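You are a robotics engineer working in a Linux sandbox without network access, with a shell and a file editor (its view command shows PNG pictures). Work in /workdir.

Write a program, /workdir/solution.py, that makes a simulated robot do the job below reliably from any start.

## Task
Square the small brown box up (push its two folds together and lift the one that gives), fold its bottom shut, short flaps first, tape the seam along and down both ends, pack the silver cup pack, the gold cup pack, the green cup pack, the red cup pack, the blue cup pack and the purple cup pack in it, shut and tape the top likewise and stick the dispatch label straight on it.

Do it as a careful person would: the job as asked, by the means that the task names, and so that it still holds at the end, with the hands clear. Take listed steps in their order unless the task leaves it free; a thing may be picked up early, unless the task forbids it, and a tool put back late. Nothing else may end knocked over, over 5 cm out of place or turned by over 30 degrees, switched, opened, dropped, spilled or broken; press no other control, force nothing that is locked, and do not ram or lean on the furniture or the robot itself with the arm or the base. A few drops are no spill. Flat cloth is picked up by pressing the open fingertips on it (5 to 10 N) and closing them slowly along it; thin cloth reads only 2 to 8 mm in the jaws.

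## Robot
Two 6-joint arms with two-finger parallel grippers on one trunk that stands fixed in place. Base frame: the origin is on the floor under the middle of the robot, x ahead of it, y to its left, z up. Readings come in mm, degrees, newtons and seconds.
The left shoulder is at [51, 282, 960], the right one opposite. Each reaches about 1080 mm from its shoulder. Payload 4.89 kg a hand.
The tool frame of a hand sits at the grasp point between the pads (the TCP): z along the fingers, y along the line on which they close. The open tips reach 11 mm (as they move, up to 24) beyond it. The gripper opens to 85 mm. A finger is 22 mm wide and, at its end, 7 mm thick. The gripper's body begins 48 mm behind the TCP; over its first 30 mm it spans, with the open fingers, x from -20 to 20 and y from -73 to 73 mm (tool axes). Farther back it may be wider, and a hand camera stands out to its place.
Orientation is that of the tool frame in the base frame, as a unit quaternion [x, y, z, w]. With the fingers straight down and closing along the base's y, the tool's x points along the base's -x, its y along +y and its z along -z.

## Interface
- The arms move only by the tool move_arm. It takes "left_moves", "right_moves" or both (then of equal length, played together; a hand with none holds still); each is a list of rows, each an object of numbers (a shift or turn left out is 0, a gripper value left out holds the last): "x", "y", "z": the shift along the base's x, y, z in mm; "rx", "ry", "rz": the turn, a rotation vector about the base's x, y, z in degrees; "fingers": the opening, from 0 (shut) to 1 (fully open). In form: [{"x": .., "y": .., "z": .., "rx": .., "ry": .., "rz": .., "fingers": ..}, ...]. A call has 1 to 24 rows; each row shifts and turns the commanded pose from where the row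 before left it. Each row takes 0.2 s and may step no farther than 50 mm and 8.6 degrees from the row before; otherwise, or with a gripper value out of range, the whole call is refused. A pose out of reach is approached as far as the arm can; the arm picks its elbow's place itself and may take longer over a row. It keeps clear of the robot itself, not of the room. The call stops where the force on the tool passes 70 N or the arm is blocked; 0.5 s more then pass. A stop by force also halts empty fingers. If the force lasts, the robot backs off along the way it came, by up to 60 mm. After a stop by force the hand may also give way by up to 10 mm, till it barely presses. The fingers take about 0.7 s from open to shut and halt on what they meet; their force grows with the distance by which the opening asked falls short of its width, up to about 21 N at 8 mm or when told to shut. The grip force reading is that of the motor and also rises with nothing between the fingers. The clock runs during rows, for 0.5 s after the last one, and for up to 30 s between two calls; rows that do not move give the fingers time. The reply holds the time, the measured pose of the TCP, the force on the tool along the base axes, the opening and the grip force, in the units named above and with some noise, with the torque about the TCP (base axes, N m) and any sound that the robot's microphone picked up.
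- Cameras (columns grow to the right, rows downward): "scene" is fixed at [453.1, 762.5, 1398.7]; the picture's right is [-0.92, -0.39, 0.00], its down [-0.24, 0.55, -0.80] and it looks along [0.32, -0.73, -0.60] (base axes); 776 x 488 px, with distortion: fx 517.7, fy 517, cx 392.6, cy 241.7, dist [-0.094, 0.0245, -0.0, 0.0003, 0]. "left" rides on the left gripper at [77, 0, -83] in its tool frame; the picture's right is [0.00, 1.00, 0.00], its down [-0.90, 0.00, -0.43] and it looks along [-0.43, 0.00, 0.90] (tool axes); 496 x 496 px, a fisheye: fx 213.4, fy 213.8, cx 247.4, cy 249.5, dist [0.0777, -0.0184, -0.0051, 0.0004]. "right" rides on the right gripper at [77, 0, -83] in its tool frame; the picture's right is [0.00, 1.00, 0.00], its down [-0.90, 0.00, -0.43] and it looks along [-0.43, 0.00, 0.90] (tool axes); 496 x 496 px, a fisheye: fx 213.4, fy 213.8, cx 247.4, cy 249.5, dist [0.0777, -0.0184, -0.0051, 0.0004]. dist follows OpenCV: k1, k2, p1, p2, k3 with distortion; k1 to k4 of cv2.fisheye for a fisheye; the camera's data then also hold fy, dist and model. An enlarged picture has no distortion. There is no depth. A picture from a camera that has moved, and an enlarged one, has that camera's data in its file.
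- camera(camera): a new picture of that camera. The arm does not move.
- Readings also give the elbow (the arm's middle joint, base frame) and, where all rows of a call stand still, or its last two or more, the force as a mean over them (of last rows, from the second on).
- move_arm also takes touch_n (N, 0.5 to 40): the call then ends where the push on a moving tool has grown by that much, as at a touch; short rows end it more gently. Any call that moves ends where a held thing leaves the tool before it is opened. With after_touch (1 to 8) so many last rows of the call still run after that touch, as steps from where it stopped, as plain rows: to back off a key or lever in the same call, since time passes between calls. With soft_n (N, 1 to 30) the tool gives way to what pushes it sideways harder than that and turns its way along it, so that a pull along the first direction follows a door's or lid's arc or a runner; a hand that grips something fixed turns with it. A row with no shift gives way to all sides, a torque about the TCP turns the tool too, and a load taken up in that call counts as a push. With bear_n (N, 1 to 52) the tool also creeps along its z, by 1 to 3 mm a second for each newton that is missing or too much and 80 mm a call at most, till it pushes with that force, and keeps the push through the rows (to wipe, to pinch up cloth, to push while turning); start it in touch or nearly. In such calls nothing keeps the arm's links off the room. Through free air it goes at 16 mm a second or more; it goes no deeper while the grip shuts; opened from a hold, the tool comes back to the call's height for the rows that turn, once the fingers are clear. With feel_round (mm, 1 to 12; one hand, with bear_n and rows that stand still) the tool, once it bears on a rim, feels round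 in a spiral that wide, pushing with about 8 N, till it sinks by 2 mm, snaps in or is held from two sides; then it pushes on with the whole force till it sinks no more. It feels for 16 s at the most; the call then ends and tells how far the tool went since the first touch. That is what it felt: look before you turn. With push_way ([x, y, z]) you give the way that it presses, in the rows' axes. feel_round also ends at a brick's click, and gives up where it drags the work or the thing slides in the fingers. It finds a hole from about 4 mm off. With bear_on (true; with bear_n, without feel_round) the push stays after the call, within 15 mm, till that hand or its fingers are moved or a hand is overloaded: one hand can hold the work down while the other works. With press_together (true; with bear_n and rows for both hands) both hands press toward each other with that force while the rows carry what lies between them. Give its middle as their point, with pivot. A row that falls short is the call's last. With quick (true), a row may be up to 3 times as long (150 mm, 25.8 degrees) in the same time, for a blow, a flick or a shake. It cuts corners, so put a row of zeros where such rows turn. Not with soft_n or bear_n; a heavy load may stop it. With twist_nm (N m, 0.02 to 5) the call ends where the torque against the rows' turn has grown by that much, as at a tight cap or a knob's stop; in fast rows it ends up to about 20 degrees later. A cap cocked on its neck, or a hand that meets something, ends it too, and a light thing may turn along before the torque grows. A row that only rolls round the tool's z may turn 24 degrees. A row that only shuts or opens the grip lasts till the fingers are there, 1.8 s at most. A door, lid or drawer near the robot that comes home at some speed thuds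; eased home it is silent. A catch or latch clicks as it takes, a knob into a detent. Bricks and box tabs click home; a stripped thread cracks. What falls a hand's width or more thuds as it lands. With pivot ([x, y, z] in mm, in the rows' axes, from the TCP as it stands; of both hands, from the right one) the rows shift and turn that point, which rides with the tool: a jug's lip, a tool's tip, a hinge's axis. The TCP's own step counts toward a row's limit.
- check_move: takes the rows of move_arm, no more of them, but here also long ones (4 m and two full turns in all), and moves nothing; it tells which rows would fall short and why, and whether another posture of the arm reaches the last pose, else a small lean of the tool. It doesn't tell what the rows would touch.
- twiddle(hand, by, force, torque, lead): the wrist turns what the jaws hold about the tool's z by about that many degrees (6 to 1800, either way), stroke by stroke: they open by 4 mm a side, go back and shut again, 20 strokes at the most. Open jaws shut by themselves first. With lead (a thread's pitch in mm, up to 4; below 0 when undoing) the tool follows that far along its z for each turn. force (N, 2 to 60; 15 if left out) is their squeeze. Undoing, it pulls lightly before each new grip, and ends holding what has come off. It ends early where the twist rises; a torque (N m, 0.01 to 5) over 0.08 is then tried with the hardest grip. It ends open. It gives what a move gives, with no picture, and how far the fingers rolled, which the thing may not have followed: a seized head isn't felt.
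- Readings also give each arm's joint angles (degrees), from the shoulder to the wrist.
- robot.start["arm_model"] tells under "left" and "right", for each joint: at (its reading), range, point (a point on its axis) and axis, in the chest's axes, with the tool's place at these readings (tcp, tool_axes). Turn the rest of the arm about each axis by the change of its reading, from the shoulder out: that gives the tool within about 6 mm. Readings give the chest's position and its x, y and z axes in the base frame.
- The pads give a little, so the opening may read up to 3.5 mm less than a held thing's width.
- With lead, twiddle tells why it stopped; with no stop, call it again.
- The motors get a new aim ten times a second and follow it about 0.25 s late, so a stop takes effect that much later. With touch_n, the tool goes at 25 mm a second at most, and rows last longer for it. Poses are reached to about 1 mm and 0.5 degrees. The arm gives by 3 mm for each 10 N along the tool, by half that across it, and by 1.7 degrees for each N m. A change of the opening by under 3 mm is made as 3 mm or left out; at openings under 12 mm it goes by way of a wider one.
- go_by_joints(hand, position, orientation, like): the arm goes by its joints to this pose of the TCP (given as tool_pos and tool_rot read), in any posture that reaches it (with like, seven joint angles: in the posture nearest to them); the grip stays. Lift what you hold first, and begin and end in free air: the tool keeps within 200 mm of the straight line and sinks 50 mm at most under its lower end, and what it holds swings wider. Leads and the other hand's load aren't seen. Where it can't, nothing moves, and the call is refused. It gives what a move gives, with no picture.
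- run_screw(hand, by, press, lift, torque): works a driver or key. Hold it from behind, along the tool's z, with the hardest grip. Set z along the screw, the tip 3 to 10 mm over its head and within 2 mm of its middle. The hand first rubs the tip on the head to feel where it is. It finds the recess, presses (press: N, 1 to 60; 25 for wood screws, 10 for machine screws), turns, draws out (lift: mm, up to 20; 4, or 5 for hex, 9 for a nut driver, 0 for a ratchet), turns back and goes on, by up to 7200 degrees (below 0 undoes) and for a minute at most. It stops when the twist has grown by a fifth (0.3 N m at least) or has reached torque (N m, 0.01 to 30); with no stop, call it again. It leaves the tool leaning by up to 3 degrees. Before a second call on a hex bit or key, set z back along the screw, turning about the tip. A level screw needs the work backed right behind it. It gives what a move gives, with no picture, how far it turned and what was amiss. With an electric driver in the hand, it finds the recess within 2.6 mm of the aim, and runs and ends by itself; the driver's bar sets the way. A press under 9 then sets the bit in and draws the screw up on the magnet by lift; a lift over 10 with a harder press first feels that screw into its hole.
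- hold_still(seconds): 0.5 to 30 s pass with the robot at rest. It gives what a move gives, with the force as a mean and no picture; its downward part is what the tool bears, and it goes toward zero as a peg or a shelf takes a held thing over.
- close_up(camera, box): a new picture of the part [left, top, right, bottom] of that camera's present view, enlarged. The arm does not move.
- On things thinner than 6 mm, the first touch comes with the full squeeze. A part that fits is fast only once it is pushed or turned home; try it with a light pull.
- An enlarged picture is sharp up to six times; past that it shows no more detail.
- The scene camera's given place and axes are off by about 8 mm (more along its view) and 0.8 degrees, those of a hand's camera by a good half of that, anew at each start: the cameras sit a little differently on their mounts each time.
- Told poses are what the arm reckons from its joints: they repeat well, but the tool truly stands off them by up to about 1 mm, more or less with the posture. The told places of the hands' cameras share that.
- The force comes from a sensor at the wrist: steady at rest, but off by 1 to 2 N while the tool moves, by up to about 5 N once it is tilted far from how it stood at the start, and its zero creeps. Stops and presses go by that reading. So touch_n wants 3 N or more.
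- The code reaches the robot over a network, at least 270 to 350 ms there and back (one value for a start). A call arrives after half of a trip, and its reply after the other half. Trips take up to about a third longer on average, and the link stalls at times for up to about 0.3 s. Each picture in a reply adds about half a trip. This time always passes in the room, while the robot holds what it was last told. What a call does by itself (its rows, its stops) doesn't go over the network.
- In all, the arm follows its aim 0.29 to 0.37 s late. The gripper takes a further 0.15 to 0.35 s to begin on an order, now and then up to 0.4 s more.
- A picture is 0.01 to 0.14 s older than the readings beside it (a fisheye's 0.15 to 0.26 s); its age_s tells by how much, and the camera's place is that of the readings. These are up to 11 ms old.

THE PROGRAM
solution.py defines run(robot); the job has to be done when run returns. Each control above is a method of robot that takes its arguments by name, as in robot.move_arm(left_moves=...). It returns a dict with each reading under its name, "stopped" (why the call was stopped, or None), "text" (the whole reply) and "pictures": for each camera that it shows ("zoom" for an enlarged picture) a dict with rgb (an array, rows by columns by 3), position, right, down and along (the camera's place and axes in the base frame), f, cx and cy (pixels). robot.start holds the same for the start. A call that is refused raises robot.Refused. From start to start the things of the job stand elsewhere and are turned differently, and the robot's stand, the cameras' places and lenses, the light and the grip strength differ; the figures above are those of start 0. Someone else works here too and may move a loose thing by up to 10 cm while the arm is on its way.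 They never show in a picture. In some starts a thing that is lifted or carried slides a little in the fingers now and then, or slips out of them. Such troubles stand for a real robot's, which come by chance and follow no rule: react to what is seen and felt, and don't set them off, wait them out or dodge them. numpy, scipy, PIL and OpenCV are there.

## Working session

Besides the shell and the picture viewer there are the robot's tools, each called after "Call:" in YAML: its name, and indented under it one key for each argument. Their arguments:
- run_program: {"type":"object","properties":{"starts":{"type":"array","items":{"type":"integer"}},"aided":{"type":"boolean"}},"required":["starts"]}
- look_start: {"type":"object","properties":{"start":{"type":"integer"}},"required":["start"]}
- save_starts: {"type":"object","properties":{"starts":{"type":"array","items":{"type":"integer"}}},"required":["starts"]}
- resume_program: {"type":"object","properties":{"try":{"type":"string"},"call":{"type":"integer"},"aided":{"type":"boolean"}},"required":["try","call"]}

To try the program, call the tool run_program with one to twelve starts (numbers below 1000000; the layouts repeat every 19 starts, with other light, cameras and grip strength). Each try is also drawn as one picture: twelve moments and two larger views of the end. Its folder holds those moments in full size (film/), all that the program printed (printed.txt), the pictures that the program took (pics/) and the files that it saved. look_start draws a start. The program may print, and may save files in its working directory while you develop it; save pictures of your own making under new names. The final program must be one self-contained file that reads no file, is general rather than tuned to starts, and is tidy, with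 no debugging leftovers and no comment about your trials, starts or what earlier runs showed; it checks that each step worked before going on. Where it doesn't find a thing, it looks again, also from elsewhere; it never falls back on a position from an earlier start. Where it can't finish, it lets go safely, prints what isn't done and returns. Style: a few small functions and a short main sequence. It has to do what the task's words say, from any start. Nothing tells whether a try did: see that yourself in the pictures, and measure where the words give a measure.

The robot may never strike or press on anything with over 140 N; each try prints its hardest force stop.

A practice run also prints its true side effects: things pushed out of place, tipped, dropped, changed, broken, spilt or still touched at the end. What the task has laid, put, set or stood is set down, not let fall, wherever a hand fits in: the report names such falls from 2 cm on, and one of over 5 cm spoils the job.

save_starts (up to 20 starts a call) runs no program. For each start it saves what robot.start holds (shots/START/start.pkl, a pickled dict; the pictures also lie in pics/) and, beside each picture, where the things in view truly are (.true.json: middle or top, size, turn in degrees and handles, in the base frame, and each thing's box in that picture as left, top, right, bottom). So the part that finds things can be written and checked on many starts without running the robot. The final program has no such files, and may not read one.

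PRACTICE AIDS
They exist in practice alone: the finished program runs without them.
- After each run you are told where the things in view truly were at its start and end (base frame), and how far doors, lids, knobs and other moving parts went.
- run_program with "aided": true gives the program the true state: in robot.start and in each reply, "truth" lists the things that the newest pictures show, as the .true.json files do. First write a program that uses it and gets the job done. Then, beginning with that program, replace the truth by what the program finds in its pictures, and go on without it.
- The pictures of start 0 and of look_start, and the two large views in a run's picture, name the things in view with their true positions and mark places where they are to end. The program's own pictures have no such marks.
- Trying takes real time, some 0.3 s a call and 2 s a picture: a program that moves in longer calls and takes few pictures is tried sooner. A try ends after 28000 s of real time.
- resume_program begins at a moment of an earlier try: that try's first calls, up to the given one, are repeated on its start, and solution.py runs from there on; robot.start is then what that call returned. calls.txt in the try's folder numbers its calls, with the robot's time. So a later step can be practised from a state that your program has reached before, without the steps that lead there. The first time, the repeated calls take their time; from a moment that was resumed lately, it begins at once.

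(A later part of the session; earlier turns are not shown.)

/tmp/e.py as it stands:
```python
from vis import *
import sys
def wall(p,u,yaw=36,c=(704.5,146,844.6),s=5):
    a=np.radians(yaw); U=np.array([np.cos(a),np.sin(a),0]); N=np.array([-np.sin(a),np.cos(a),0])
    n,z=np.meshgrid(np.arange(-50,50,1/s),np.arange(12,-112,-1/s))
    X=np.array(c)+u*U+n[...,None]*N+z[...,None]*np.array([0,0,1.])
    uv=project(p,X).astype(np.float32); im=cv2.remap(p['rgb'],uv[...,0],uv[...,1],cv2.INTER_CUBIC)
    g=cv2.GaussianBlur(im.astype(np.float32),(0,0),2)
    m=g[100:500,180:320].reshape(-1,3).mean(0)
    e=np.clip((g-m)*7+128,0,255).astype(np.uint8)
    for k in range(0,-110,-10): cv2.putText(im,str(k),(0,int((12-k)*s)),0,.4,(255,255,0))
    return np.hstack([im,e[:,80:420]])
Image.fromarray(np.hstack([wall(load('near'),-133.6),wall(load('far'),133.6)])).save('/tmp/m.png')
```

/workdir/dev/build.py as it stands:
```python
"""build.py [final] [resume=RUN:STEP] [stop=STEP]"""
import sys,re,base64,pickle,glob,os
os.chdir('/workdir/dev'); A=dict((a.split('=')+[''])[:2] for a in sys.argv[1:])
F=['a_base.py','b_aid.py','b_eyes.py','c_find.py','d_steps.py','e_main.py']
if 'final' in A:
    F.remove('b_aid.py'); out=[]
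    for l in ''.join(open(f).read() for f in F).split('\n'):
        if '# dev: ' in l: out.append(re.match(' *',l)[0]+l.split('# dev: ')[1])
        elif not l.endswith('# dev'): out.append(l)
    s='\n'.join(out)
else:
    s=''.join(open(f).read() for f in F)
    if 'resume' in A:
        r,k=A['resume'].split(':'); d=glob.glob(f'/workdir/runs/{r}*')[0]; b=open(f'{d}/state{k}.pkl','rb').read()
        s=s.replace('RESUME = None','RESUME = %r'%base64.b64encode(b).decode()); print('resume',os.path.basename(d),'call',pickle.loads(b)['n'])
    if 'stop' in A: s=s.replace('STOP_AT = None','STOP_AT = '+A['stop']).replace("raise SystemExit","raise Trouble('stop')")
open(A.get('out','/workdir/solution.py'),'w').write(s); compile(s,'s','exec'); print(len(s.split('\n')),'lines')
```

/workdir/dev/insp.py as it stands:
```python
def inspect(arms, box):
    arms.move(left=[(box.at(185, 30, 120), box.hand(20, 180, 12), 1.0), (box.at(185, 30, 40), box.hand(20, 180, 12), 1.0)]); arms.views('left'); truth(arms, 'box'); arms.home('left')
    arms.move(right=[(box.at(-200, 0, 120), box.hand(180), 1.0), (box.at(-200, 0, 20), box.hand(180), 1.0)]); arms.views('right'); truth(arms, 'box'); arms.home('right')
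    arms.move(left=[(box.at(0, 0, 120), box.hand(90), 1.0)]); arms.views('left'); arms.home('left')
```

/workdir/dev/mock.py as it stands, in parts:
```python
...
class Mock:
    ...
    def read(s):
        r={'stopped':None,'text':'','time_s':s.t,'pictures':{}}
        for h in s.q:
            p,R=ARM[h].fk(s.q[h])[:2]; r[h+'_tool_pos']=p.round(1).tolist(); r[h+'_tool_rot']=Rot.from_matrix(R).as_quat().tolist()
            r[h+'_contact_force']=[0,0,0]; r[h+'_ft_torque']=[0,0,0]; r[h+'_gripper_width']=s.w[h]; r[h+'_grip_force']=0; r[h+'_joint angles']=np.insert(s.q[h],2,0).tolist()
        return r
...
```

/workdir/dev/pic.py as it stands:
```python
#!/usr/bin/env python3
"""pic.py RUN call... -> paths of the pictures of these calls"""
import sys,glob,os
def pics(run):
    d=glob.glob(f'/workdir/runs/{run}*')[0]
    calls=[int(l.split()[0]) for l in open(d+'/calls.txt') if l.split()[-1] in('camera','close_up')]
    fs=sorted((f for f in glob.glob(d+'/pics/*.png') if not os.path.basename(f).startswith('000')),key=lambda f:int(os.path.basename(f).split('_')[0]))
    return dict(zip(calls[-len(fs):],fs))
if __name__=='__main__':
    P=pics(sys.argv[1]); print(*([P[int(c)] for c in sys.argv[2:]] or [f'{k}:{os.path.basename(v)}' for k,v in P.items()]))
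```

```bash
cd /workdir/dev; sed -n 331,620p d_steps.py; cat e_main.py insp.py ends.py exp.py
```

```text
    def at(*stop):
        return roller_at(box, held, *stop)

    def roll(*stops, step=6):
        arms.move(left=[at(*s) for s in stops], step=step, swing=4 if step < 20 else 5)
        note(arms, "roll %s" % (np.round(stops[-1], 1),), ["left"])  # dev

    arms.heard = []
    for force in (7.5, 10):
        near = feel(arms, at(-158, -leg, 110), at(-137, -leg, 110), force, 1.4)
        roll((near - 137, -4, 110), (near - 143, 10, 110), (near - 140, 18, 110), step=4)
        if "rip" in arms.heard:
            break
        roll((-160, 18, 110))
    require("rip" in arms.heard, "the tape does not stick")
    top = 9 - feel(arms, at(-122, 21, 108), at(-122, 9, 108), 7.5, 0.7)
    roll((-100, top, 105))
    beside = tip_at(box.at(-10, -58, CARD), box.hand(-125, -125, 35), 0.0, 11)
    arms.move(right=[raised(arms.aim["right"], 35), raised(beside, 25)], step=12)
    arms.move(right=[raised(beside, -9)], step=4)
    roll((0, top, 80), (120, top, 42), step=12)
    roll((131, top, 38), (142, top, 36), (150, 2, 35), step=4)
    far = 135 - feel(arms, at(151, -14, 35), at(135, -14, 35), 7.5, 1.3)
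    roll((far, -leg - 3, 35))
    handle_seat(arms)  # dev
    arms.heard = []
    for harder in (0, 2, 4):
        roll((far - harder, -leg - 3, 35), (far + 1 - harder, -leg - 3, 50), step=3)
        if arms.heard[-1:] == ["snap"]:
            break
    require(arms.heard[-1:] == ["snap"], "the tape is not cut")


def put_gun_back(arms, box, gun, held):
    """From anywhere on its way over the box. The table sets the gun level again if it has swung in the jaws."""
    now = arms.aim["left"]
    end = np.sign((now[0] - box.origin) @ box.u)
    arms.move(left=[shifted(now, 35 * end * box.u + 5 * UP)], step=12)
    arms.move(left=[roller_at(box, held, 180 * end, 40, 90 - 20 * end)], step=15, swing=5)
    arms.move(left=[roller_at(box, held, 125 * end, 45, 92 - 8 * end, 100), roller_at(box, held, 0, 30, 90, 245),
                    gun_tipped(gun, held, 72, 70), gun_tipped(gun, held, 72, 12)], step=25, swing=5)
    arms.move(left=[gun_tipped(gun, held, angle) for angle in (72, 55, 38, 20, 7, 0)], step=5, swing=4)
    handle_seat(arms)  # dev
    arms.grip(1, "left")
    arms.move(left=[withdrawn(arms.aim["left"], 110)])


def tape_seam(arms, bench):
    """The right hand holds the flaps down meanwhile. A gun that shifts much in the jaws is laid down and taken anew."""
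    box = bench.box
    leg = 52 if box.origin[2] == UPSIDE_DOWN else 57
    for _ in range(4):
        gun, held = grasp_gun(arms), GRASP
        seat = handle_seat(arms)
        arms.move(left=[gun_tipped(gun, held, angle) for angle in (7, 20, 38, 55, 72)], step=10, swing=4)
        handle_seat(arms)  # dev
        note(arms, "tipped", ["left"])  # dev
        way = ((-20, 40, 90, 230), (-100, 40, 100, 90), (-175, 35, 110), (-175, -leg, 110))
        arms.move(left=[gun_tipped(gun, held, 72, 70), *[roller_at(box, held, *stop) for stop in way]], step=25, swing=5)
        slide, swing = (handle_seat(arms) - seat)[:2]
        sits_well = abs(slide) < 12 and abs(swing) < 6
        try:
            if sits_well:
                held = slipped(slide, swing)
                roll_tape(arms, box, held, leg)
        finally:
            put_gun_back(arms, box, gun, held)
        if sits_well:
            bench.box = find_standing_box(arms, box, CARD, "the tape does not hold the flaps")
            return
    raise Trouble("the tape gun slips in the jaws")


# ---------------------------------------------------------------- turning the box over

def quarter_turn(arms, box, goal, heights, offset):
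    """Clamps the long walls between the hands and rolls the box away by a quarter turn.

    heights tell how far it reaches below the middle of its walls, before and after; the hands are offset from there."""
    def clamp(share, gap=-5, lift=0):
        roll, at = 90 * share, box.toward(goal, share)
        middle = vec(*at.origin[:2], TABLE + heights[0] * cos(roll) + heights[1] * sin(roll) + lift)
        R = at.R @ turn(Y, roll)
        poses = {}
        for side, out in zip(HANDS, (at.n, -at.n)):
            tool = axes(R @ vec(cos(28), 0, -sin(28)) * cos(28) - out * sin(28), out)
            poses[side] = tip_on(middle + R @ offset + out * (HALF_WIDE + CARD + gap), out, tool, 0.5)
        return poses

    start = clamp(0, 25)
    arms.both({h: (vec(*start[h][0][:2], 1000), clamp(0.5)[h][1], 0.5) for h in HANDS}, start)
    arms.both(clamp(0), step=5)
    note(arms, "clamped")  # dev
    arms.both(clamp(0, lift=10), step=5)
    arms.both(*[clamp(s, lift=10) for s in np.linspace(0, 1, 10)[1:]], step=20, swing=5)
    note(arms, "rolled")  # dev
    arms.both(clamp(1, lift=-1), step=3)
    arms.both(clamp(1, 25, -1), step=8)


def turn_over(arms, bench):
    """From standing on its top flaps to standing on its taped bottom."""
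    goal = bench.room_for_box(710, 130, UPRIGHT, 0, 32)
    on_end = Place(*bench.box.toward(goal, 0.5).origin, 0)
    quarter_turn(arms, bench.box, on_end, (WALL / 2 + FLAP + 1, HALF_LONG + CARD), vec(-10, 0, 20))
    truth(arms, "box", "scene")  # dev
    quarter_turn(arms, on_end, goal, (HALF_LONG + CARD, WALL / 2 + CARD), vec(-35, 0, 5))
    arms.both({h: (arms.aim[h][0] + 170 * UP, goal.hand(way, way, 28), 0.5) for h, way in zip(HANDS, (90, -90))})
    bench.box = find_standing_box(arms, goal, FLAP, "the box does not stand on its bottom")


# ---------------------------------------------------------------- packing

# Places (u, n, azimuth of the camera) that leave the far third of the box free for its short flap.
SLOTS = ((-16, 0, 360), (12, 51, 270), (12, -51, 90), (-83, 0, 360), (-55, 51, 270), (-55, -51, 90))
CUP_GRIP = CUP_HIGH - 14
OVER_FLAPS = UPRIGHT + FLAP + CUP_HIGH + 5
BESIDE_BOX = (vec(710, -70, OVER_FLAPS), hand(215, 215, 10), 0.9)


def cup_grasp(foot, camera, lean, opening=0.9):
    return foot + CUP_GRIP * UP, hand(camera, camera, lean), opening


def free_way(bench, colour):
    """The hand's azimuth and lean that leave its fingers room among the other things, and its body room beside the box."""
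    def room(way):
        foot = bench.cups[colour]
        at = Place(*foot, way[0])
        body = at.discs([(10, 52, 25), (10, -52, 25), (25, 0, 40), (100, 0, 25)])
        return min(15, at.gap(14, 55, bench.things(but=colour)), bench.box.gap(HALF_LONG + 8, HALF_WIDE + 8, body),
                   15 - 3 * overreach("right", raised(cup_grasp(foot, *way), 50))) - abs(way[0] - 205) / 50 - way[1] / 5

    return max(((camera, lean) for camera in range(95, 326, 10) for lean in (10, 20)), key=room)


def grasp_cup(arms, bench, colour, way):
    """Goes down to the pack in stages, seeing that it is still there, and grips it. Tells whether it was."""
    for height in (110, 50):
        arms.move(right=[within_reach("right", raised(cup_grasp(bench.cups[colour], *way), height))])
        expected = bench.cups.pop(colour)
        bench.cups.update(locate_cups(arms.views("right"), [colour], expected, (110, 110)))
        truth(arms, colour)  # dev
        if colour not in bench.cups or np.linalg.norm(bench.cups[colour] - expected) > 10:
            arms.move(right=[within_reach("right", raised(arms.aim["right"], 160 - height))])
            return False
    arms.move(right=[cup_grasp((bench.cups.pop(colour) + expected) / 2, *way)], step=12)
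    arms.grip((CUP_WIDE - 4) / 85, "right")
    arms.rest()
    note(arms, "cup, way %s" % (way,), ["right"])  # dev
    return True


def over_flaps(pose):
    return at_height(pose, OVER_FLAPS)


def cup_sag(arms):
    """How far the pack has slid down in the fingers; None where they are empty."""
    view, top = arms.views("right")[0], raised(arms.pose("right"), RIM_HIGH - CUP_GRIP)[0]
    score, sag = max((round_tops(view, level_grid(top - sag * UP, (33, 33), 1))[0][30:37, 30:37].max(), sag)
                     for sag in range(0, 33, 4))
    log("   sag", sag, round(score, 2), "true", true_sag(arms))  # dev
    return sag if score > 0.55 else None


def stow_cup(arms, place):
    """Carries the gripped pack into the box and sets it down, seeing at each stage that it is still in the hand."""
    grasp, sag = arms.aim["right"], 0
    stages = (([raised(grasp, 30)], 12), ([raised(grasp, 85), over_flaps(grasp), BESIDE_BOX], 35),
              ([over_flaps(place), raised(place, 100)], 25))
    for way, step in stages:
        arms.move(right=[opened(within_reach("right", raised(pose, sag)), grasp[2]) for pose in way], step=step)
        sag = cup_sag(arms)
        if sag is None:
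            arms.move(right=[within_reach("right", over_flaps(arms.aim["right"]))])
            return False
    arms.move(right=[opened(raised(place, sag + 22), grasp[2])], step=15)
    arms.move(right=[opened(raised(place, -3), grasp[2])], step=3, touch=4)
    note(arms, "set", ["right"])  # dev
    arms.grip(place[2], "right")
    arms.rest()
    arms.move(right=[raised(place, 85), within_reach("right", over_flaps(place))], step=25)
    return True


def pack_cup(arms, bench, colour, slots):
    """Packs it into the first of the slots that the hand reaches, and gives that slot."""
    def place(u, n, camera):
        return cup_grasp(bench.box.at(u, n, TABLE + 6 - UPRIGHT), bench.box.yaw + camera, way[1], (CUP_WIDE + 7) / 85)

    for _ in range(5):
        if colour not in bench.cups:
            bench.cups.update(find_cups(arms, [colour]))
            require(colour in bench.cups, f"the {colour} cup pack is not to be seen")
            arms.move(right=[BESIDE_BOX])
        way = free_way(bench, colour)
        slot = min(slots, key=lambda s: overreach("right", over_flaps(place(*s))) > 15)
        packed = grasp_cup(arms, bench, colour, way) and stow_cup(arms, place(*slot))
        if packed: snap(arms, colour, "right")  # dev
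        arms.move(right=[BESIDE_BOX])
        if packed:
            return slot
    raise Trouble(f"the {colour} cup pack is not in the box")


def pack(arms, bench):
    arms.move(left=[GUN_LOOKS[0]], right=[BESIDE_BOX])
    slots = list(SLOTS)
    for colour in CUP_TINTS:
        slots.remove(pack_cup(arms, bench, colour, slots))
    bench.box = find_standing_box(arms, bench.box, FLAP, "the packed box does not stand open")


# ---------------------------------------------------------------- labelling

def pinch(place, skew, u, z, pitch, opening=0.0):
    """The fingers one above the other, their tips at (u, z), pointing along u but for the skew, and down by the pitch."""
    R = turn(place.n, pitch) @ axes(heading(place.yaw + skew), heading(place.yaw + skew - 90))
    return tip_at(place.at(u - 8 * sin(skew), 0, z), R, opening)


def take_label(arms):
    """By the end that stands out from the feeder, aslant where the arm does not reach it straight. Gives the skew."""
    label = find_label(arms)
    truth(arms, "label")  # dev
    skew = next((s for s in (0, 10, 20) if np.linalg.norm(to_shoulder("right", pinch(label, s, -40, 4, 28))) < 805), 30)
    at = partial(pinch, label, skew)
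    arms.move(right=[at(-120, 130, 35, 0.35), at(-80, 20, 28, 0.35)])
    arms.move(right=[at(-40, 2, 28, 0.35)], step=8)
    arms.grip(0, "right")
    note(arms, "label pinched %d" % skew, ["right"])  # dev
    arms.move(right=[at(-40, 12, 28), at(-45, 30, 28)], step=4)
    arms.move(right=[at(-100, 90, 28), at(-150, 160, 25)], step=15)
    return skew


def lay_label(arms, spot, at):
    """Lowers the drooping label till its far end sticks, and presses it on from end to end.

    Its glue clings to the right hand's finger too, so the left hand holds it down while that lets go."""
    def dab(u, z):
        return tip_at(spot.at(u, 0, z), spot.hand(0), 0.6)

    def press(*us):
        for u in us:
            arms.move(left=[at_height(arms.aim["left"], dab(u, 13)[0][2])], step=12)
            arms.move(left=[dab(u, 13), dab(u, -7)], step=6)
            arms.rest()
            note(arms, "dab")  # dev

    arms.move(right=[at(-25, 70, 20)], step=8)
    arms.move(right=[at(-27, 55, 20), at(-35, 39, 26), at(-39, 25, 32), at(-40, 18, 36)], step=3)
    arms.move(left=[shifted(dab(40, 115), 90 * spot.n), dab(40, 65), dab(40, 25)])
    press(42, 18)
    arms.move(right=[at(-36, 24, 36)], step=3)
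    arms.grip(0.18, "right")
    for u in (-42, -50, -60): arms.move(right=[at(u, 24 + (-36 - u) * 0.23, 36, 0.18)], step=3); note(arms, "pull")  # dev
    arms.move(right=[at(-75, 33, 36, 0.18)], step=3)
    note(arms, "pull")  # dev
    arms.move(right=[at(-150, 65, 30, 0.18)], step=20)
    press(-6, -28, -48)
    arms.home("right")
    arms.rise(120, "left")


def label_box(arms, bench):
    spot = Place(*bench.box.at(0, 40), bench.box.yaw)
    overlook = facing(spot.at(20, 130, 190), spot.origin, spot.yaw + 110)
    for _ in range(3):
        at = partial(pinch, spot, take_label(arms))
        arms.move(right=[at(-25, 105, 20)], left=[overlook], step=25, swing=5)
        view = arms.views("left")[0]
        hanging = view.pixels(view.local(level_grid(spot.at(5, 20, 83), (10, 10), 2)))
        log("   hanging", np.median(view.sample(view.channel("brown"), hanging))); truth(arms, "label")  # dev
        if np.median(view.sample(view.channel("brown"), hanging)) < -0.1:
            lay_label(arms, spot, at)
            break
    arms.move(left=[overlook])
    stuck = locate(arms.views("left"), [LABEL], "white", Place(*spot.at(z=5), spot.yaw), (40, 40), 20)
    truth(arms, "label")  # dev
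    box = find_standing_box(arms, bench.box, CARD, "the box is not shut")
    require(stuck and stuck.near(Place(*box.at(0, 40), box.yaw), 25, 5), "the label is not straight on the box")


# ---------------------------------------------------------------- the job

STEPS = (("square the box up", square_up), ("stand it bottom up", stand_up), ("fold the bottom shut", fold_bottom),
         ("tape the bottom", tape_seam), ("turn the box over", turn_over), ("pack the cup packs", pack),
         ("fold the top shut", fold_top), ("tape the top", tape_seam), ("stick the label on", label_box))


def let_go(arms):
    """Lowers what the hands hold till it rests, opens them and takes them away from the work."""
    arms.aim = {h: opened(arms.pose(h), arms.aim[h][2]) for h in HANDS}
    for side in (h for h in HANDS if arms.holds[h]):
        with suppress(Trouble, arms.robot.Refused):
            arms.move(step=5, touch=5, **{side: [at_height(arms.aim[side], TABLE + 30)]})
        arms.grip(0.8, side)
    with suppress(Trouble, arms.robot.Refused):
        arms.home(*HANDS)


def run(robot):
    arms, todo = Arms(robot), list(STEPS)
    arms.robot = Tap(robot)  # dev
    try:
        bench = resumed(arms, todo) or Bench(arms)  # dev: bench = Bench(arms)
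        while todo:
            begin(arms, bench, todo)  # dev
            todo[0][1](arms, bench)
            todo.pop(0)
    except (Trouble, robot.Refused) as trouble:
        log("TROUBLE", trouble); truth(arms, "box", "scene")  # dev
        let_go(arms)
        print(f"Stopped, because {trouble}. Not done: {', '.join(name for name, _ in todo)}.")
def inspect(arms, box):
    arms.move(left=[(box.at(185, 30, 120), box.hand(20, 180, 12), 1.0), (box.at(185, 30, 40), box.hand(20, 180, 12), 1.0)]); arms.views('left'); truth(arms, 'box'); arms.home('left')
    arms.move(right=[(box.at(-200, 0, 120), box.hand(180), 1.0), (box.at(-200, 0, 20), box.hand(180), 1.0)]); arms.views('right'); truth(arms, 'box'); arms.home('right')
    arms.move(left=[(box.at(0, 0, 120), box.hand(90), 1.0)]); arms.views('left'); arms.home('left')
"""ends.py RUN x y z yaw : rectified end walls and top from the inspect() pictures"""
from tv import *
import pickle,glob
run=sys.argv[1]; box=Place(*map(float,sys.argv[2:6])); st=pickle.load(open(glob.glob(f'/workdir/runs/{sys.argv[6]}*/state1.pkl')[0],'rb'))
fs=[f for f in pics(run).values() if 'zoom' not in f and 'scene' not in f]; k=int(sys.argv[7]) if len(sys.argv)>7 else 0; ims=[]
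for f,kind in zip(fs[k:],'fnt'):
    side='left' if 'left' in f else 'right'; v=View(vis.load(f[:-4]),side,st['mount'][side],st['cast'][side])
    a,b=np.meshgrid(np.arange(-110,110,.4),np.arange(20,-110,-.4)) if kind!='t' else np.meshgrid(np.arange(-145,145,.53),np.arange(100,-100,-.615))
    L=np.dstack([0*a+133.6,a,b]) if kind=='f' else np.dstack([0*a-133.6,-a,b]) if kind=='n' else np.dstack([a,b,0*a+2])
    im=cv2.remap(np.asarray(v.picture['rgb']),v.pixels(v.local(box.origin+L@box.R.T)).astype(np.float32),None,cv2.INTER_CUBIC); im=np.clip(im*(150/np.percentile(im,80)),0,255).astype(np.uint8)
    if kind!='t':
        for z in range(0,-101,-10): y=int((20-z)/.4); cv2.line(im,(165,y),(185,y),(255,255,255),1); cv2.putText(im,str(z),(130,y+4),0,.4,(255,255,255))
        cv2.line(im,(275,0),(275,30),(255,255,255),1)
    ims.append(cv2.resize(im,(550,325)))
show(ims,3,550)
"""exp.py RUN STEP file : solution.py = dev build + file (which defines go(arms, bench)); for resume_program at any call"""
import sys,subprocess
subprocess.run(['python3','/workdir/dev/build.py',f'resume={sys.argv[1]}:{sys.argv[2]}'])
s=open('/workdir/solution.py').read()+'\n'+open(sys.argv[3]).read()+'''
def run(robot):
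    arms = Arms(robot); arms.robot = Tap(robot); aim = dict(arms.aim)
    bench = resumed(arms, list(STEPS)); arms.aim = aim; arms.robot.n = 0
    try: go(arms, bench)
    except Trouble as t: log("TROUBLE", t)
'''
open('/workdir/solution.py','w').write(s)
```

```bash
cd /workdir/dev; ls ../runs/046_start26/pics/; cat tv.py; OMP_NUM_THREADS=1 ./py ends.py 046_start26 704.5 147 843 36 041_start26 1
```

```text
560_right.json
560_right.png
563_left.json
563_left.png
568_right.json
568_right.png
572_left.json
572_left.png
576_left.json
576_left.png
577_zoom.json
577_zoom.png
import sys,json,time,numpy as np,cv2
from PIL import Image
import vis
exec(open('/workdir/dev/a_base.py').read()); exec(open('/workdir/dev/b_eyes.py').read())
np.set_printoptions(precision=1,suppress=True,linewidth=200)
S=(38,40,42,46,48,50,51,53)
def V(path,mount=None,cast=None):
    side='left' if path.endswith('_l') else 'right'
    return View(vis.load(path),side,np.zeros(6) if mount is None else mount[side],np.zeros(2) if cast is None else cast[side])
def truth(s): return json.load(open(f'/workdir/runs/036_start{s}/truth.json'))
def flat_true(T):
    b=T['small brown box']; yaw=b['yaw']+180; return np.r_[(np.array(b['centre'])-90*heading(yaw))[:2],yaw]
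def draw(v,solids,colour=None,reach=3,scale=2):
    im=cv2.resize(np.asarray(v.picture['rgb']),None,fx=scale,fy=scale,interpolation=cv2.INTER_CUBIC)
    for s in solids:
        B,o=v.outline(s)
        for p in v.pixels(B@s): cv2.circle(im,tuple(((p+.5)*scale-.5).round().astype(int).tolist()),1,(0,255,0),-1)
        if colour:
            for p in v.border(s,colour,reach)[1]: cv2.circle(im,tuple(((p+.5)*scale-.5).round().astype(int).tolist()),1,(255,0,255),-1)
    return im
def show(ims,cols,width):
    ims=[cv2.resize(i,(width,int(width*i.shape[0]/i.shape[1])),interpolation=cv2.INTER_AREA) for i in ims]
    while len(ims)%cols: ims.append(ims[0]*0)
    Image.fromarray(np.vstack([np.hstack(ims[i:i+cols]) for i in range(0,len(ims),cols)])).save('/tmp/m.png')
from pic import pics
def log(*a): print(*a)
def PV(run,call,cal=True):
    import pickle,glob
    f=pics(run)[call]; side='left' if 'left' in f else 'right'; st=sorted(glob.glob(f.split('/pics')[0]+'/state*.pkl'))
    s=pickle.load(open(st[0],'rb')) if cal and st else None
    return View(vis.load(f[:-4]),side,s['mount'][side] if s else np.zeros(6),s['cast'][side] if s else np.zeros(2))
def tool_of(v):
    p=v.picture; C=np.array([p[k] for k in('right','down','along')]); T=np.array([[0,1,0],unit(vec(-.9,0,-.43)),unit(vec(-.43,0,.9))]); R=C.T@T
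    return p['position']-R@vec(77,0,-83),R
```

View /tmp/m.png

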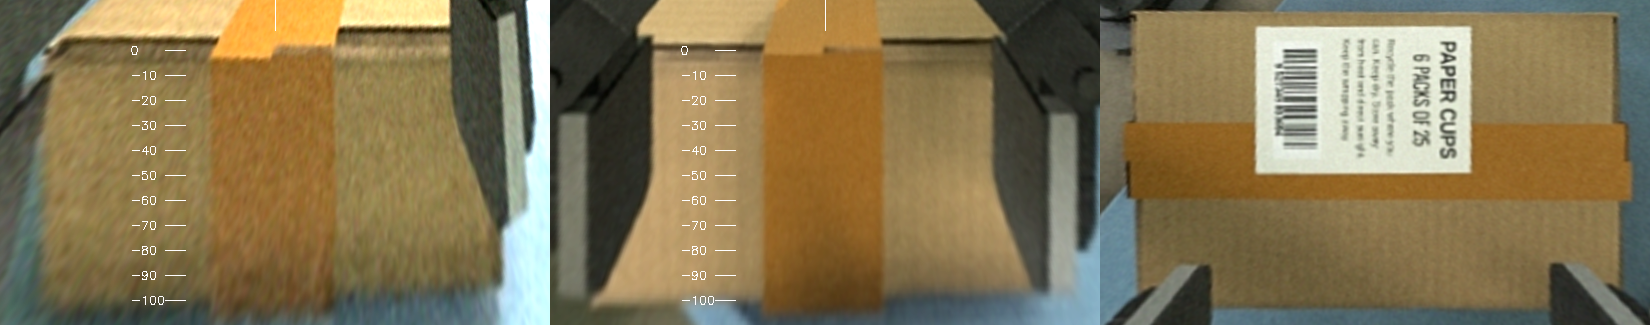

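View /workdir/runs/046_start26/pics/577_zoom.png

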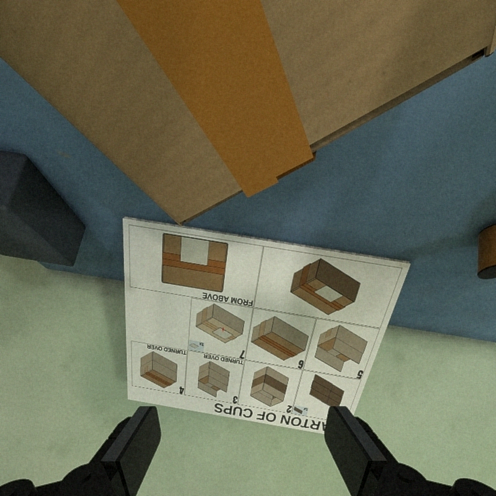

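```bash
cd /workdir/dev; python3 -c "
from PIL import Image
import cv2,numpy as np
im=np.array(Image.open('../runs/046_start26/pics/577_zoom.png').convert('RGB'))
src=np.float32([[380,437],[128,400],[123,217],[410,262]]); dst=np.float32([[0,0],[1200,0],[1200,860],[0,860]])
Image.fromarray(cv2.warpPerspective(im,cv2.getPerspectiveTransform(src,dst),(1200,860),flags=cv2.INTER_CUBIC)).save('/tmp/m.png')
"; ls ../runs | tail -30; ls /workdir /workdir/shots | head -60
```

```text
038_start24
038_start25
038_start26
038_start28
038_start30
038_start33
038_start35
038_start36
038_start37
038_start38
038_start46
039_start25
040_start25
041_start21
041_start24
041_start26
041_start27
041_start28
041_start29
041_start30
041_start31
041_start33
041_start35
041_start36
041_start38
042_start35
043_start24
044_start24
045_start26
046_start26
/workdir:
dev
pics
runs
shots
solution.py
start0

/workdir/shots:
0
1
10
11
12
13
14
15
16
17
18
2
3
4
5
6
7
8
9
```

View /tmp/m.png

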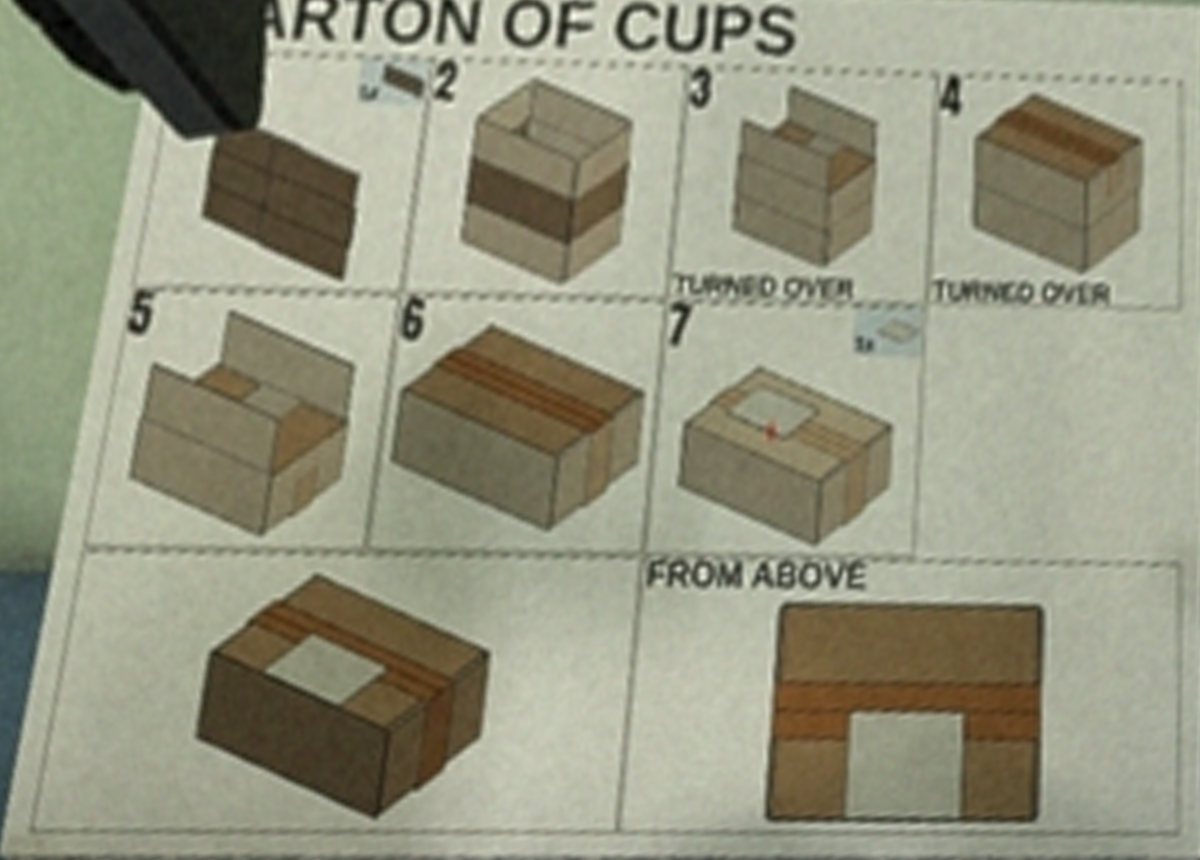

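```bash
cd /workdir/dev; grep -h "STEP" ../runs/041_start26/log.txt; sed -n '/STEP 7/,/STEP 8/p' ../runs/041_start24/log.txt | cut -c1-170 | grep -v "T#\|locate"; cat build.py; ls ../runs/043_start24 ../runs/044_start24; cat ../runs/043_start24/log.txt ../runs/044_start24/log.txt | cut -c1-170
```

```text
== STEP 0 square the box up #37 t=71
== STEP 1 stand it bottom up #68 t=142
== STEP 2 fold the bottom shut #95 t=200
== STEP 3 tape the bottom #113 t=253
== STEP 4 turn the box over #180 t=392
== STEP 5 pack the cup packs #199 t=436
== STEP 6 fold the top shut #354 t=704
== STEP 7 tape the top #389 t=796
== STEP 8 stick the label on #454 t=931
== STEP 7 tape the top #387 t=791
   seat [ 0.5 -1.7 -0.  -0.7] 0.74 grip 21.0 true h[ 1.5 -1.1  0.2] c[1.5 0.  0.2] swing 0.0
   seat [ 0.4 -1.4 -0.7 -0.2] 0.69 grip 21.1 true h[ 2.3 -0.1  0.6] c[ 2.3 -0.1 -0.8] swing -0.9
tipped #400 t=813 | l e[0. 0. 0.] F[-1.8,-2.4,0.1] w22.0
   seat [-0.5 -2.3 -1.1 -0.1] 0.75 grip 20.8 true h[2.4 0.1 0.8] c[ 2.6 -0.2 -0.3] swing -0.7
   feel -3 1.0
   feel 0 2.5
   ! #411 move_arm 834.8 heard: rip
   feel 3 4.1
   ! #414 move_arm 842.6 heard: snap, rip, rip
roll [-132.3   18.   110. ] #414 t=843 | l e[-0.1  0.4 -0.2] F[-0.4,-1.2,-5.3] w22.0
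   ! #418 hold_still 848.4 heard: rip
   feel -3 4.4
   ! #420 move_arm 851.8 heard: rip
roll [-100.     9.8  105. ] #420 t=852 | l e[-0.4 -0.1  1.6] F[-0.1,-1.6,0.0] w22.4
   ! #423 move_arm 862.3 heard: rip, rip, rip
   ! #424 move_arm 866.8 heard: rip, rip, rip
roll [120.    9.8  42. ] #424 t=867 | l e[-1.7  1.3  0.4] F[-0.6,-2.6,-2.8] w22.0
roll [150   2  35] #425 t=871 | l e[-1.1  1.   0.8] F[-0.8,-2.3,-6.3] w22.0
   ! #428 move_arm 875.7 heard: rip
   feel -3 4.0
   feel 0 4.4
   ! #433 move_arm 883.5 heard: rip, snap, rip
roll [130.9 -60.   35. ] #433 t=884 | l e[-0.2  2.8  0.8] F[2.7,0.4,-5.4] w24.1
   seat [-3.1 -1.1 -0.6  5.2] 0.61 grip 20.4 true h[2.  4.2 1. ] c[ 3.5 -4.5  1.3] swing 0.2
roll [131.9 -60.   50. ] #436 t=890 | l e[2.3 3.7 4. ] F[9.4,5.6,0.4] w25.6
roll [129.9 -60.   50. ] #438 t=898 | l e[3.6 4.6 3.7] F[9.1,5.8,0.8] w25.6
roll [127.9 -60.   50. ] #440 t=907 | l e[5.2 5.8 3.4] F[8.4,5.4,-0.3] w25.6
   ! #442 move_arm 911.4 heard: snap
   seat [-0.3 -2.9 -1.  -0.7] 0.68 grip 21.0 true h[ 2.3 -0.6  1.6] c[ 2.3 -0.3 -0.8] swing -1.5
TROUBLE the tape is not cut
"""build.py [final] [resume=RUN:STEP] [stop=STEP]"""
import sys,re,base64,pickle,glob,os
os.chdir('/workdir/dev'); A=dict((a.split('=')+[''])[:2] for a in sys.argv[1:])
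F=['a_base.py','b_aid.py','b_eyes.py','c_find.py','d_steps.py','e_main.py']
if 'final' in A:
    F.remove('b_aid.py'); out=[]
    for l in ''.join(open(f).read() for f in F).split('\n'):
        if '# dev: ' in l: out.append(re.match(' *',l)[0]+l.split('# dev: ')[1])
        elif not l.endswith('# dev'): out.append(l)
    s='\n'.join(out)
else:
    s=''.join(open(f).read() for f in F)
    if 'resume' in A:
        r,k=A['resume'].split(':'); d=glob.glob(f'/workdir/runs/{r}*')[0]; b=open(f'{d}/state{k}.pkl','rb').read()
        s=s.replace('RESUME = None','RESUME = %r'%base64.b64encode(b).decode()); print('resume',os.path.basename(d),'call',pickle.loads(b)['n'])
    if 'stop' in A: s=s.replace('STOP_AT = None','STOP_AT = '+A['stop']).replace("raise SystemExit","raise Trouble('stop')")
open(A.get('out','/workdir/solution.py'),'w').write(s); compile(s,'s','exec'); print(len(s.split('\n')),'lines')
../runs/043_start24:
calls.txt
film.png
log.txt
printed.txt
solution.py

../runs/044_start24:
calls.txt
film.png
log.txt
printed.txt
solution.py
TROUBLE a pose is out of reach
start #2 t=889 | l e[0.8 2.2 0.2] F[-0.6,-2.0,-5.9] w24.1
(131, -60, 40) #6 t=894 | l e[0.8 2.  0.7] F[-0.3,-1.5,-5.8] w24.1
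(131, -60, 45) #10 t=898 | l e[0.2 2.  0.9] F[0.3,-1.7,-5.7] w23.7
(132, -60, 50) #14 t=902 | l e[0.1 2.5 1.2] F[0.5,-1.2,-6.3] w22.8
(136, -60, 52) #18 t=906 | l e[0.2 1.7 1.5] F[-0.4,-1.6,-6.0] w22.8
(140, -60, 52) #22 t=910 | l e[0.3 2.  1.1] F[-0.5,-2.4,-5.5] w22.8
(145, -60, 52) #26 t=913 | l e[-0.2  1.7  1.2] F[-1.6,-2.4,-5.9] w22.8
(152, -60, 52) #30 t=917 | l e[0.  2.  0.9] F[-1.0,-2.4,-6.0] w22.8
(167, -55, 52) #34 t=922 | l e[-0.2  2.2  0.9] F[-1.0,-2.4,-5.9] w22.4
```

```bash
cd /workdir/dev; for s in 26 36 28 30 35 33 21 38 31; do echo "--- $s"; sed -n '/STEP 7/,/STEP 8/p' ../runs/041_start$s/log.txt | sed -n '/^roll \[150/,$p' | cut -c1-130 | grep -v "T#\|locate\|box \|STEP\|feel"; done
```

```text
--- 26
roll [150   2  35] #429 t=879 | l e[ 1.3  1.1 -0.5] F[0.9,1.7,-3.6] w22.1
   ! #434 move_arm 886.0 heard: rip
   ! #436 move_arm 888.7 heard: rip
   ! #437 move_arm 891.3 heard: rip, snap, rip
roll [130.6 -60.   35. ] #437 t=891 | l e[2.3 3.2 0.2] F[5.7,5.4,-2.1] w22.8
   seat [ 0.6 -1.  -0.1  2.3] 0.69 grip 27.3 true h[-1.9  2.2 -0.6] c[-0.9 -1.2 -1.4] swing -0.5
   ! #440 move_arm 898.0 heard: snap
roll [131.6 -60.   50. ] #440 t=898 | l e[1.1 3.  3.2] F[11.3,10.3,1.9] w24.1
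   seat [-1.1 -1.8 -2.7 -0.2] 0.62 grip 27.4 true h[0.5 0.9 0.7] c[ 0.6  0.3 -1. ] swing -1.0
--- 36
roll [150   2  35] #431 t=885 | l e[0.4 0.5 0.4] F[-0.5,-1.3,-3.6] w22.0
   ! #434 move_arm 889.5 heard: rip
   ! #436 move_arm 892.0 heard: rip
   ! #437 move_arm 894.5 heard: rip, snap, rip
roll [134.9 -60.   35. ] #437 t=894 | l e[1.9 1.8 0.6] F[2.9,2.2,-3.4] w23.2
   seat [-1.1 -0.4 -3.3  2.9] 0.53 grip 23.0 true h[0.9 2.6 0.7] c[ 1.7 -1.9  1.5] swing 0.5
   ! #440 move_arm 901.1 heard: snap
roll [135.9 -60.   50. ] #440 t=901 | l e[1.6 2.9 3.4] F[8.8,5.8,0.3] w24.3
   seat [-1.3 -2.4 -2.7 -0.4] 0.66 grip 22.7 true h[ 2.7 -0.1  2.6] c[ 2.7  0.3 -0.1] swing -1.6
--- 28
roll [150   2  35] #441 t=903 | l e[-2.4 -0.4 -0.5] F[-1.0,-0.6,-5.6] w22.1
   ! #446 move_arm 910.2 heard: rip
   ! #449 move_arm 915.4 heard: rip, snap, rip
roll [132. -60.  35.] #449 t=915 | l e[-0.5  1.9  0.7] F[3.5,2.5,-4.1] w22.7
   seat [-3.8 -0.7  1.3  2.3] 0.56 grip 24.1 true h[-0.4  2.   1.1] c[ 0.8 -1.9  0.4] swing -0.5
   ! #452 move_arm 922.0 heard: rip, snap
roll [133. -60.  50.] #452 t=922 | l e[-0.2  0.5  1. ] F[7.6,5.0,-2.7] w23.7
   seat [-0.3  1.7  0.2  1. ] 0.36 grip 25.0 true h[0.6 0.3 2.1] c[ 0.4 -0.1  0.1] swing -1.2
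--- 30
roll [150   2  35] #420 t=886 | l e[-0.9  0.3  0.1] F[1.6,1.8,-4.3] w22.0
   ! #423 move_arm 890.2 heard: rip
   ! #426 move_arm 895.5 heard: rip, snap, rip
roll [137.2 -60.   35. ] #426 t=896 | l e[0.6 2.6 0.7] F[8.6,6.0,-3.1] w22.8
   seat [-4.2  1.5 -1.4  1.5] 0.64 grip 35.9 true h[ 1.   1.7 -1.1] c[ 1.7 -1.4  1.1] swing 1.3
   ! #429 move_arm 902.4 heard: snap
roll [138.2 -60.   50. ] #429 t=902 | l e[-0.   2.7  3.8] F[13.7,9.6,0.7] w23.6
   seat [ 0.6  0.7 -0.1 -0.1] 0.78 grip 35.9 true h[ 1.5 -0.3  0.2] c[ 1.4 -0.4 -0.4] swing -0.4
--- 35
roll [150   2  35] #429 t=897 | l e[-0.2 -1.1 -1.2] F[7.4,2.4,-4.6] w22.1
   ! #432 move_arm 901.9 heard: rip
   ! #434 move_arm 904.5 heard: rip
   ! #435 move_arm 907.2 heard: rip, snap, rip
roll [136.4 -60.   35. ] #435 t=907 | l e[ 1.9  2.  -0.3] F[13.2,6.4,-3.5] w22.4
   seat [-1.6  1.5  0.3  1.2] 0.65 grip 38.8 true h[ 0.3  1.5 -2.9] c[ 0.6 -0.4  0.4] swing 2.0
   ! #438 move_arm 913.8 heard: snap
roll [137.4 -60.   50. ] #438 t=914 | l e[1.2 1.2 3.4] F[17.9,11.8,1.6] w23.1
   seat [-0.9  0.3  0.1 -0.8] 0.63 grip 38.8 true h[ 1.6  0.7 -1.1] c[ 1.8 -0.7  0.8] swing 1.1
--- 33
roll [150   2  35] #422 t=893 | l e[ 1.6 -1.4  1.1] F[-0.4,0.1,-5.4] w22.1
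   ! #425 move_arm 897.5 heard: rip
   ! #430 move_arm 905.2 heard: rip, snap, rip
roll [133.8 -60.   35. ] #430 t=905 | l e[3.  1.6 2.9] F[6.6,5.7,-4.0] w22.4
   seat [-3.8 -3.7 -2.7 -0.4] 0.44 grip 41.7 true h[2.8 0.9 2.5] c[ 2.8 -0.2 -0.5] swing -1.8
   ! #433 move_arm 912.1 heard: rip, snap
roll [134.8 -60.   50. ] #433 t=912 | l e[0.2 2.1 2.1] F[13.0,9.3,-0.1] w22.8
   seat [-4.  -3.6 -3.9 -1.4] 0.7 grip 42.0 true h[2.7 0.3 3.2] c[ 3.4  0.2 -0.6] swing -2.3
--- 21
roll [150   2  35] #489 t=1010 | l e[ 0.2  0.5 -0.4] F[1.7,2.6,-0.9] w22.0
   ! #494 move_arm 1017.2 heard: rip
   ! #498 move_arm 1022.3 heard: rip
   ! #499 move_arm 1024.8 heard: rip, snap, rip
roll [128.8 -60.   35. ] #499 t=1025 | l e[1.1 2.8 0.2] F[6.3,5.9,0.7] w23.2
   seat [3.2 3.2 1.  3.4] 0.63 grip 24.5 true h[-2.8  4.1 -2.9] c[-1.6 -2.2  1. ] swing 2.4
   ! #502 move_arm 1031.7 heard: snap
roll [129.8 -60.   50. ] #502 t=1032 | l e[1.9 3.  2.8] F[12.2,8.9,5.1] w24.5
   seat [0. 0. 0. 0.] 0.0 grip 24.8 true h[ 2.2 -0.7 -1.2] c[ 2.3 -0.7  1.4] swing 1.6
--- 38
roll [150   2  35] #428 t=914 | l e[-0.8 -1.2 -0.5] F[1.2,-1.0,-4.1] w22.0
   ! #431 move_arm 918.9 heard: rip
   ! #434 move_arm 924.1 heard: rip, snap, rip
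roll [134.4 -60.   35. ] #434 t=924 | l e[0.9 0.2 0.5] F[4.8,1.7,-3.1] w23.4
   seat [-1.2  0.1  0.2  4.5] 0.58 grip 19.3 true h[0.9 2.9 1.3] c[ 2.4 -3.6  1.1] swing -0.1
roll [135.4 -60.   50. ] #437 t=931 | l e[1.4 2.8 2.7] F[11.0,7.0,1.9] w24.8
roll [133.4 -60.   50. ] #439 t=940 | l e[1.7 2.8 3.1] F[10.5,5.7,1.9] w25.5
roll [131.4 -60.   50. ] #441 t=948 | l e[1.7 2.7 3.7] F[11.9,6.7,2.6] w25.9
   ! #442 move_arm 950.1 heard: snap
   seat [-1.4 -1.6  0.8 -0.3] 0.74 grip 19.8 true h[1.7 0.  2.5] c[ 2.3  0.1 -0.6] swing -1.9
TROUBLE the tape is not cut
--- 31
roll [150   2  35] #435 t=928 | l e[1.2 1.1 0.4] F[-0.2,-1.8,-3.3] w22.1
   ! #438 move_arm 932.6 heard: rip
   ! #440 move_arm 935.4 heard: rip
   ! #443 move_arm 940.7 heard: rip, snap, rip
roll [131.1 -60.   35. ] #443 t=941 | l e[3.1 3.7 0.7] F[4.8,1.1,-3.1] w23.5
   seat [-0.1 -0.4  0.4  3.6] 0.76 grip 24.7 true h[0.9 3.4 0.3] c[ 1.6 -3.   0.8] swing 0.3
roll [132.1 -60.   50. ] #446 t=948 | l e[2.3 2.5 4. ] F[11.3,6.3,2.9] w25.2
   ! #447 move_arm 952.6 heard: snap, rip
roll [130.1 -60.   50. ] #448 t=957 | l e[3.7 2.4 4. ] F[11.3,6.7,3.5] w25.2
   ! #449 move_arm 961.4 heard: snap, rip
roll [128.1 -60.   50. ] #450 t=966 | l e[4.7 2.2 4.7] F[11.1,7.1,2.9] w25.6
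   ! #452 move_arm 970.4 heard: snap
   seat [-0.2 -1.  -2.  -0.8] 0.74 grip 24.8 true h[ 1.4 -0.1  0.5] c[ 1.4 -0.5 -0.7] swing -0.8
TROUBLE the tape is not cut
```

```bash
cd /workdir/dev; for s in 26 24 38 31; do echo "--- $s"; sed -n '/STEP 3/,/STEP 4/p' ../runs/041_start$s/log.txt | sed -n '/^roll \[150/,$p' | cut -c1-130 | grep -v "T#\|locate\|box \|STEP\|feel"; done; cat > /tmp/x.py <<'E'
exec(open('/dev/null').read()) if 0 else None
E
cat insp.py > /tmp/e.py; cat >> /tmp/e.py <<'E'
def go(arms, bench):
    inspect(arms, bench.box)
E
python3 exp.py 041_start26 4 /tmp/e.py
```

```text
--- 26
roll [150   2  35] #153 t=337 | l e[ 1.3  1.1 -1.1] F[0.3,1.1,-2.1] w22.1
   ! #160 move_arm 347.0 heard: rip
   ! #163 move_arm 351.9 heard: rip
roll [130.2 -55.   35. ] #163 t=352 | l e[ 2.9  2.8 -0.7] F[5.6,4.5,-1.7] w22.4
   seat [ 0.3 -0.1 -0.1  1.8] 0.67 grip 27.3 true h[-2.4  1.5 -1.4] c[-1.3 -1.  -0.5] swing 0.5
   ! #166 move_arm 358.5 heard: snap
roll [131.2 -55.   50. ] #166 t=358 | l e[0.7 0.6 0.5] F[7.4,5.5,-3.0] w24.1
   seat [-1.4 -2.4 -2.7 -0.4] 0.63 grip 26.8 true h[0.8 0.3 1.2] c[ 0.7  0.3 -0.9] swing -1.3
--- 24
roll [150   2  35] #151 t=334 | l e[ 1.   0.6 -0.4] F[-1.2,-2.6,-6.1] w22.0
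   ! #156 move_arm 340.8 heard: rip
   ! #159 move_arm 345.9 heard: rip
roll [130.6 -55.   35. ] #159 t=346 | l e[ 1.6  1.8 -0.1] F[2.2,-1.1,-5.6] w24.1
   seat [-0.3  1.  -0.7  5. ] 0.64 grip 20.9 true h[ 1.7  4.5 -2.1] c[ 3.  -3.6  0.7] swing 1.7
   ! #162 move_arm 352.2 heard: snap
roll [131.6 -55.   50. ] #162 t=352 | l e[1.  3.1 3.4] F[7.4,3.1,-1.0] w24.8
   seat [-0.5 -0.8  0.4 -0.1] 0.74 grip 20.7 true h[ 3.  -0.6 -1.2] c[ 3.   0.3 -0.4] swing 0.5
--- 38
roll [150   2  35] #152 t=350 | l e[-0.5 -1.7 -0.9] F[1.3,-0.7,-3.7] w22.0
   ! #158 hold_still 359.4 heard: rip
   ! #164 move_arm 368.7 heard: rip
roll [124.9 -55.   35. ] #164 t=369 | l e[ 0.6  0.3 -0.2] F[4.3,1.1,-3.3] w24.8
   seat [ 1.5  4.9 -2.5  7.1] 0.67 grip 19.7 true h[-0.8  6.3 -2.3] c[ 0.9 -4.5  1.6] swing 2.3
   ! #167 move_arm 375.5 heard: snap
roll [125.9 -55.   50. ] #167 t=376 | l e[1.6 1.4 3.3] F[11.2,6.9,2.3] w26.9
   seat [ 0.6 -0.5  0.7 -0. ] 0.71 grip 19.9 true h[ 0.5 -0.1  0.3] c[ 0.5  0.2 -0.5] swing -0.5
--- 31
roll [150   2  35] #151 t=350 | l e[-0.2  1.6 -0.4] F[-1.0,-1.8,-4.0] w22.1
   ! #156 move_arm 357.3 heard: rip
   ! #158 move_arm 360.0 heard: rip
   ! #159 move_arm 362.5 heard: rip
roll [131.6 -55.   35. ] #159 t=362 | l e[1.6 3.  0.5] F[3.7,1.5,-3.2] w22.9
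   seat [ 0.1 -0.7  0.2  2.4] 0.67 grip 24.7 true h[-0.1  2.7 -0.2] c[ 1.3 -1.8 -0.5] swing -0.2
   ! #162 move_arm 369.4 heard: snap
roll [132.6 -55.   50. ] #162 t=369 | l e[-0.1  1.7  2.5] F[8.7,4.6,1.1] w24.4
   seat [-1.3 -1.8 -1.5 -0.9] 0.77 grip 24.4 true h[ 2.  -0.5  1.8] c[ 2.6 -0.4 -1.1] swing -1.8
resume 041_start26 call 180
1281 lines
```

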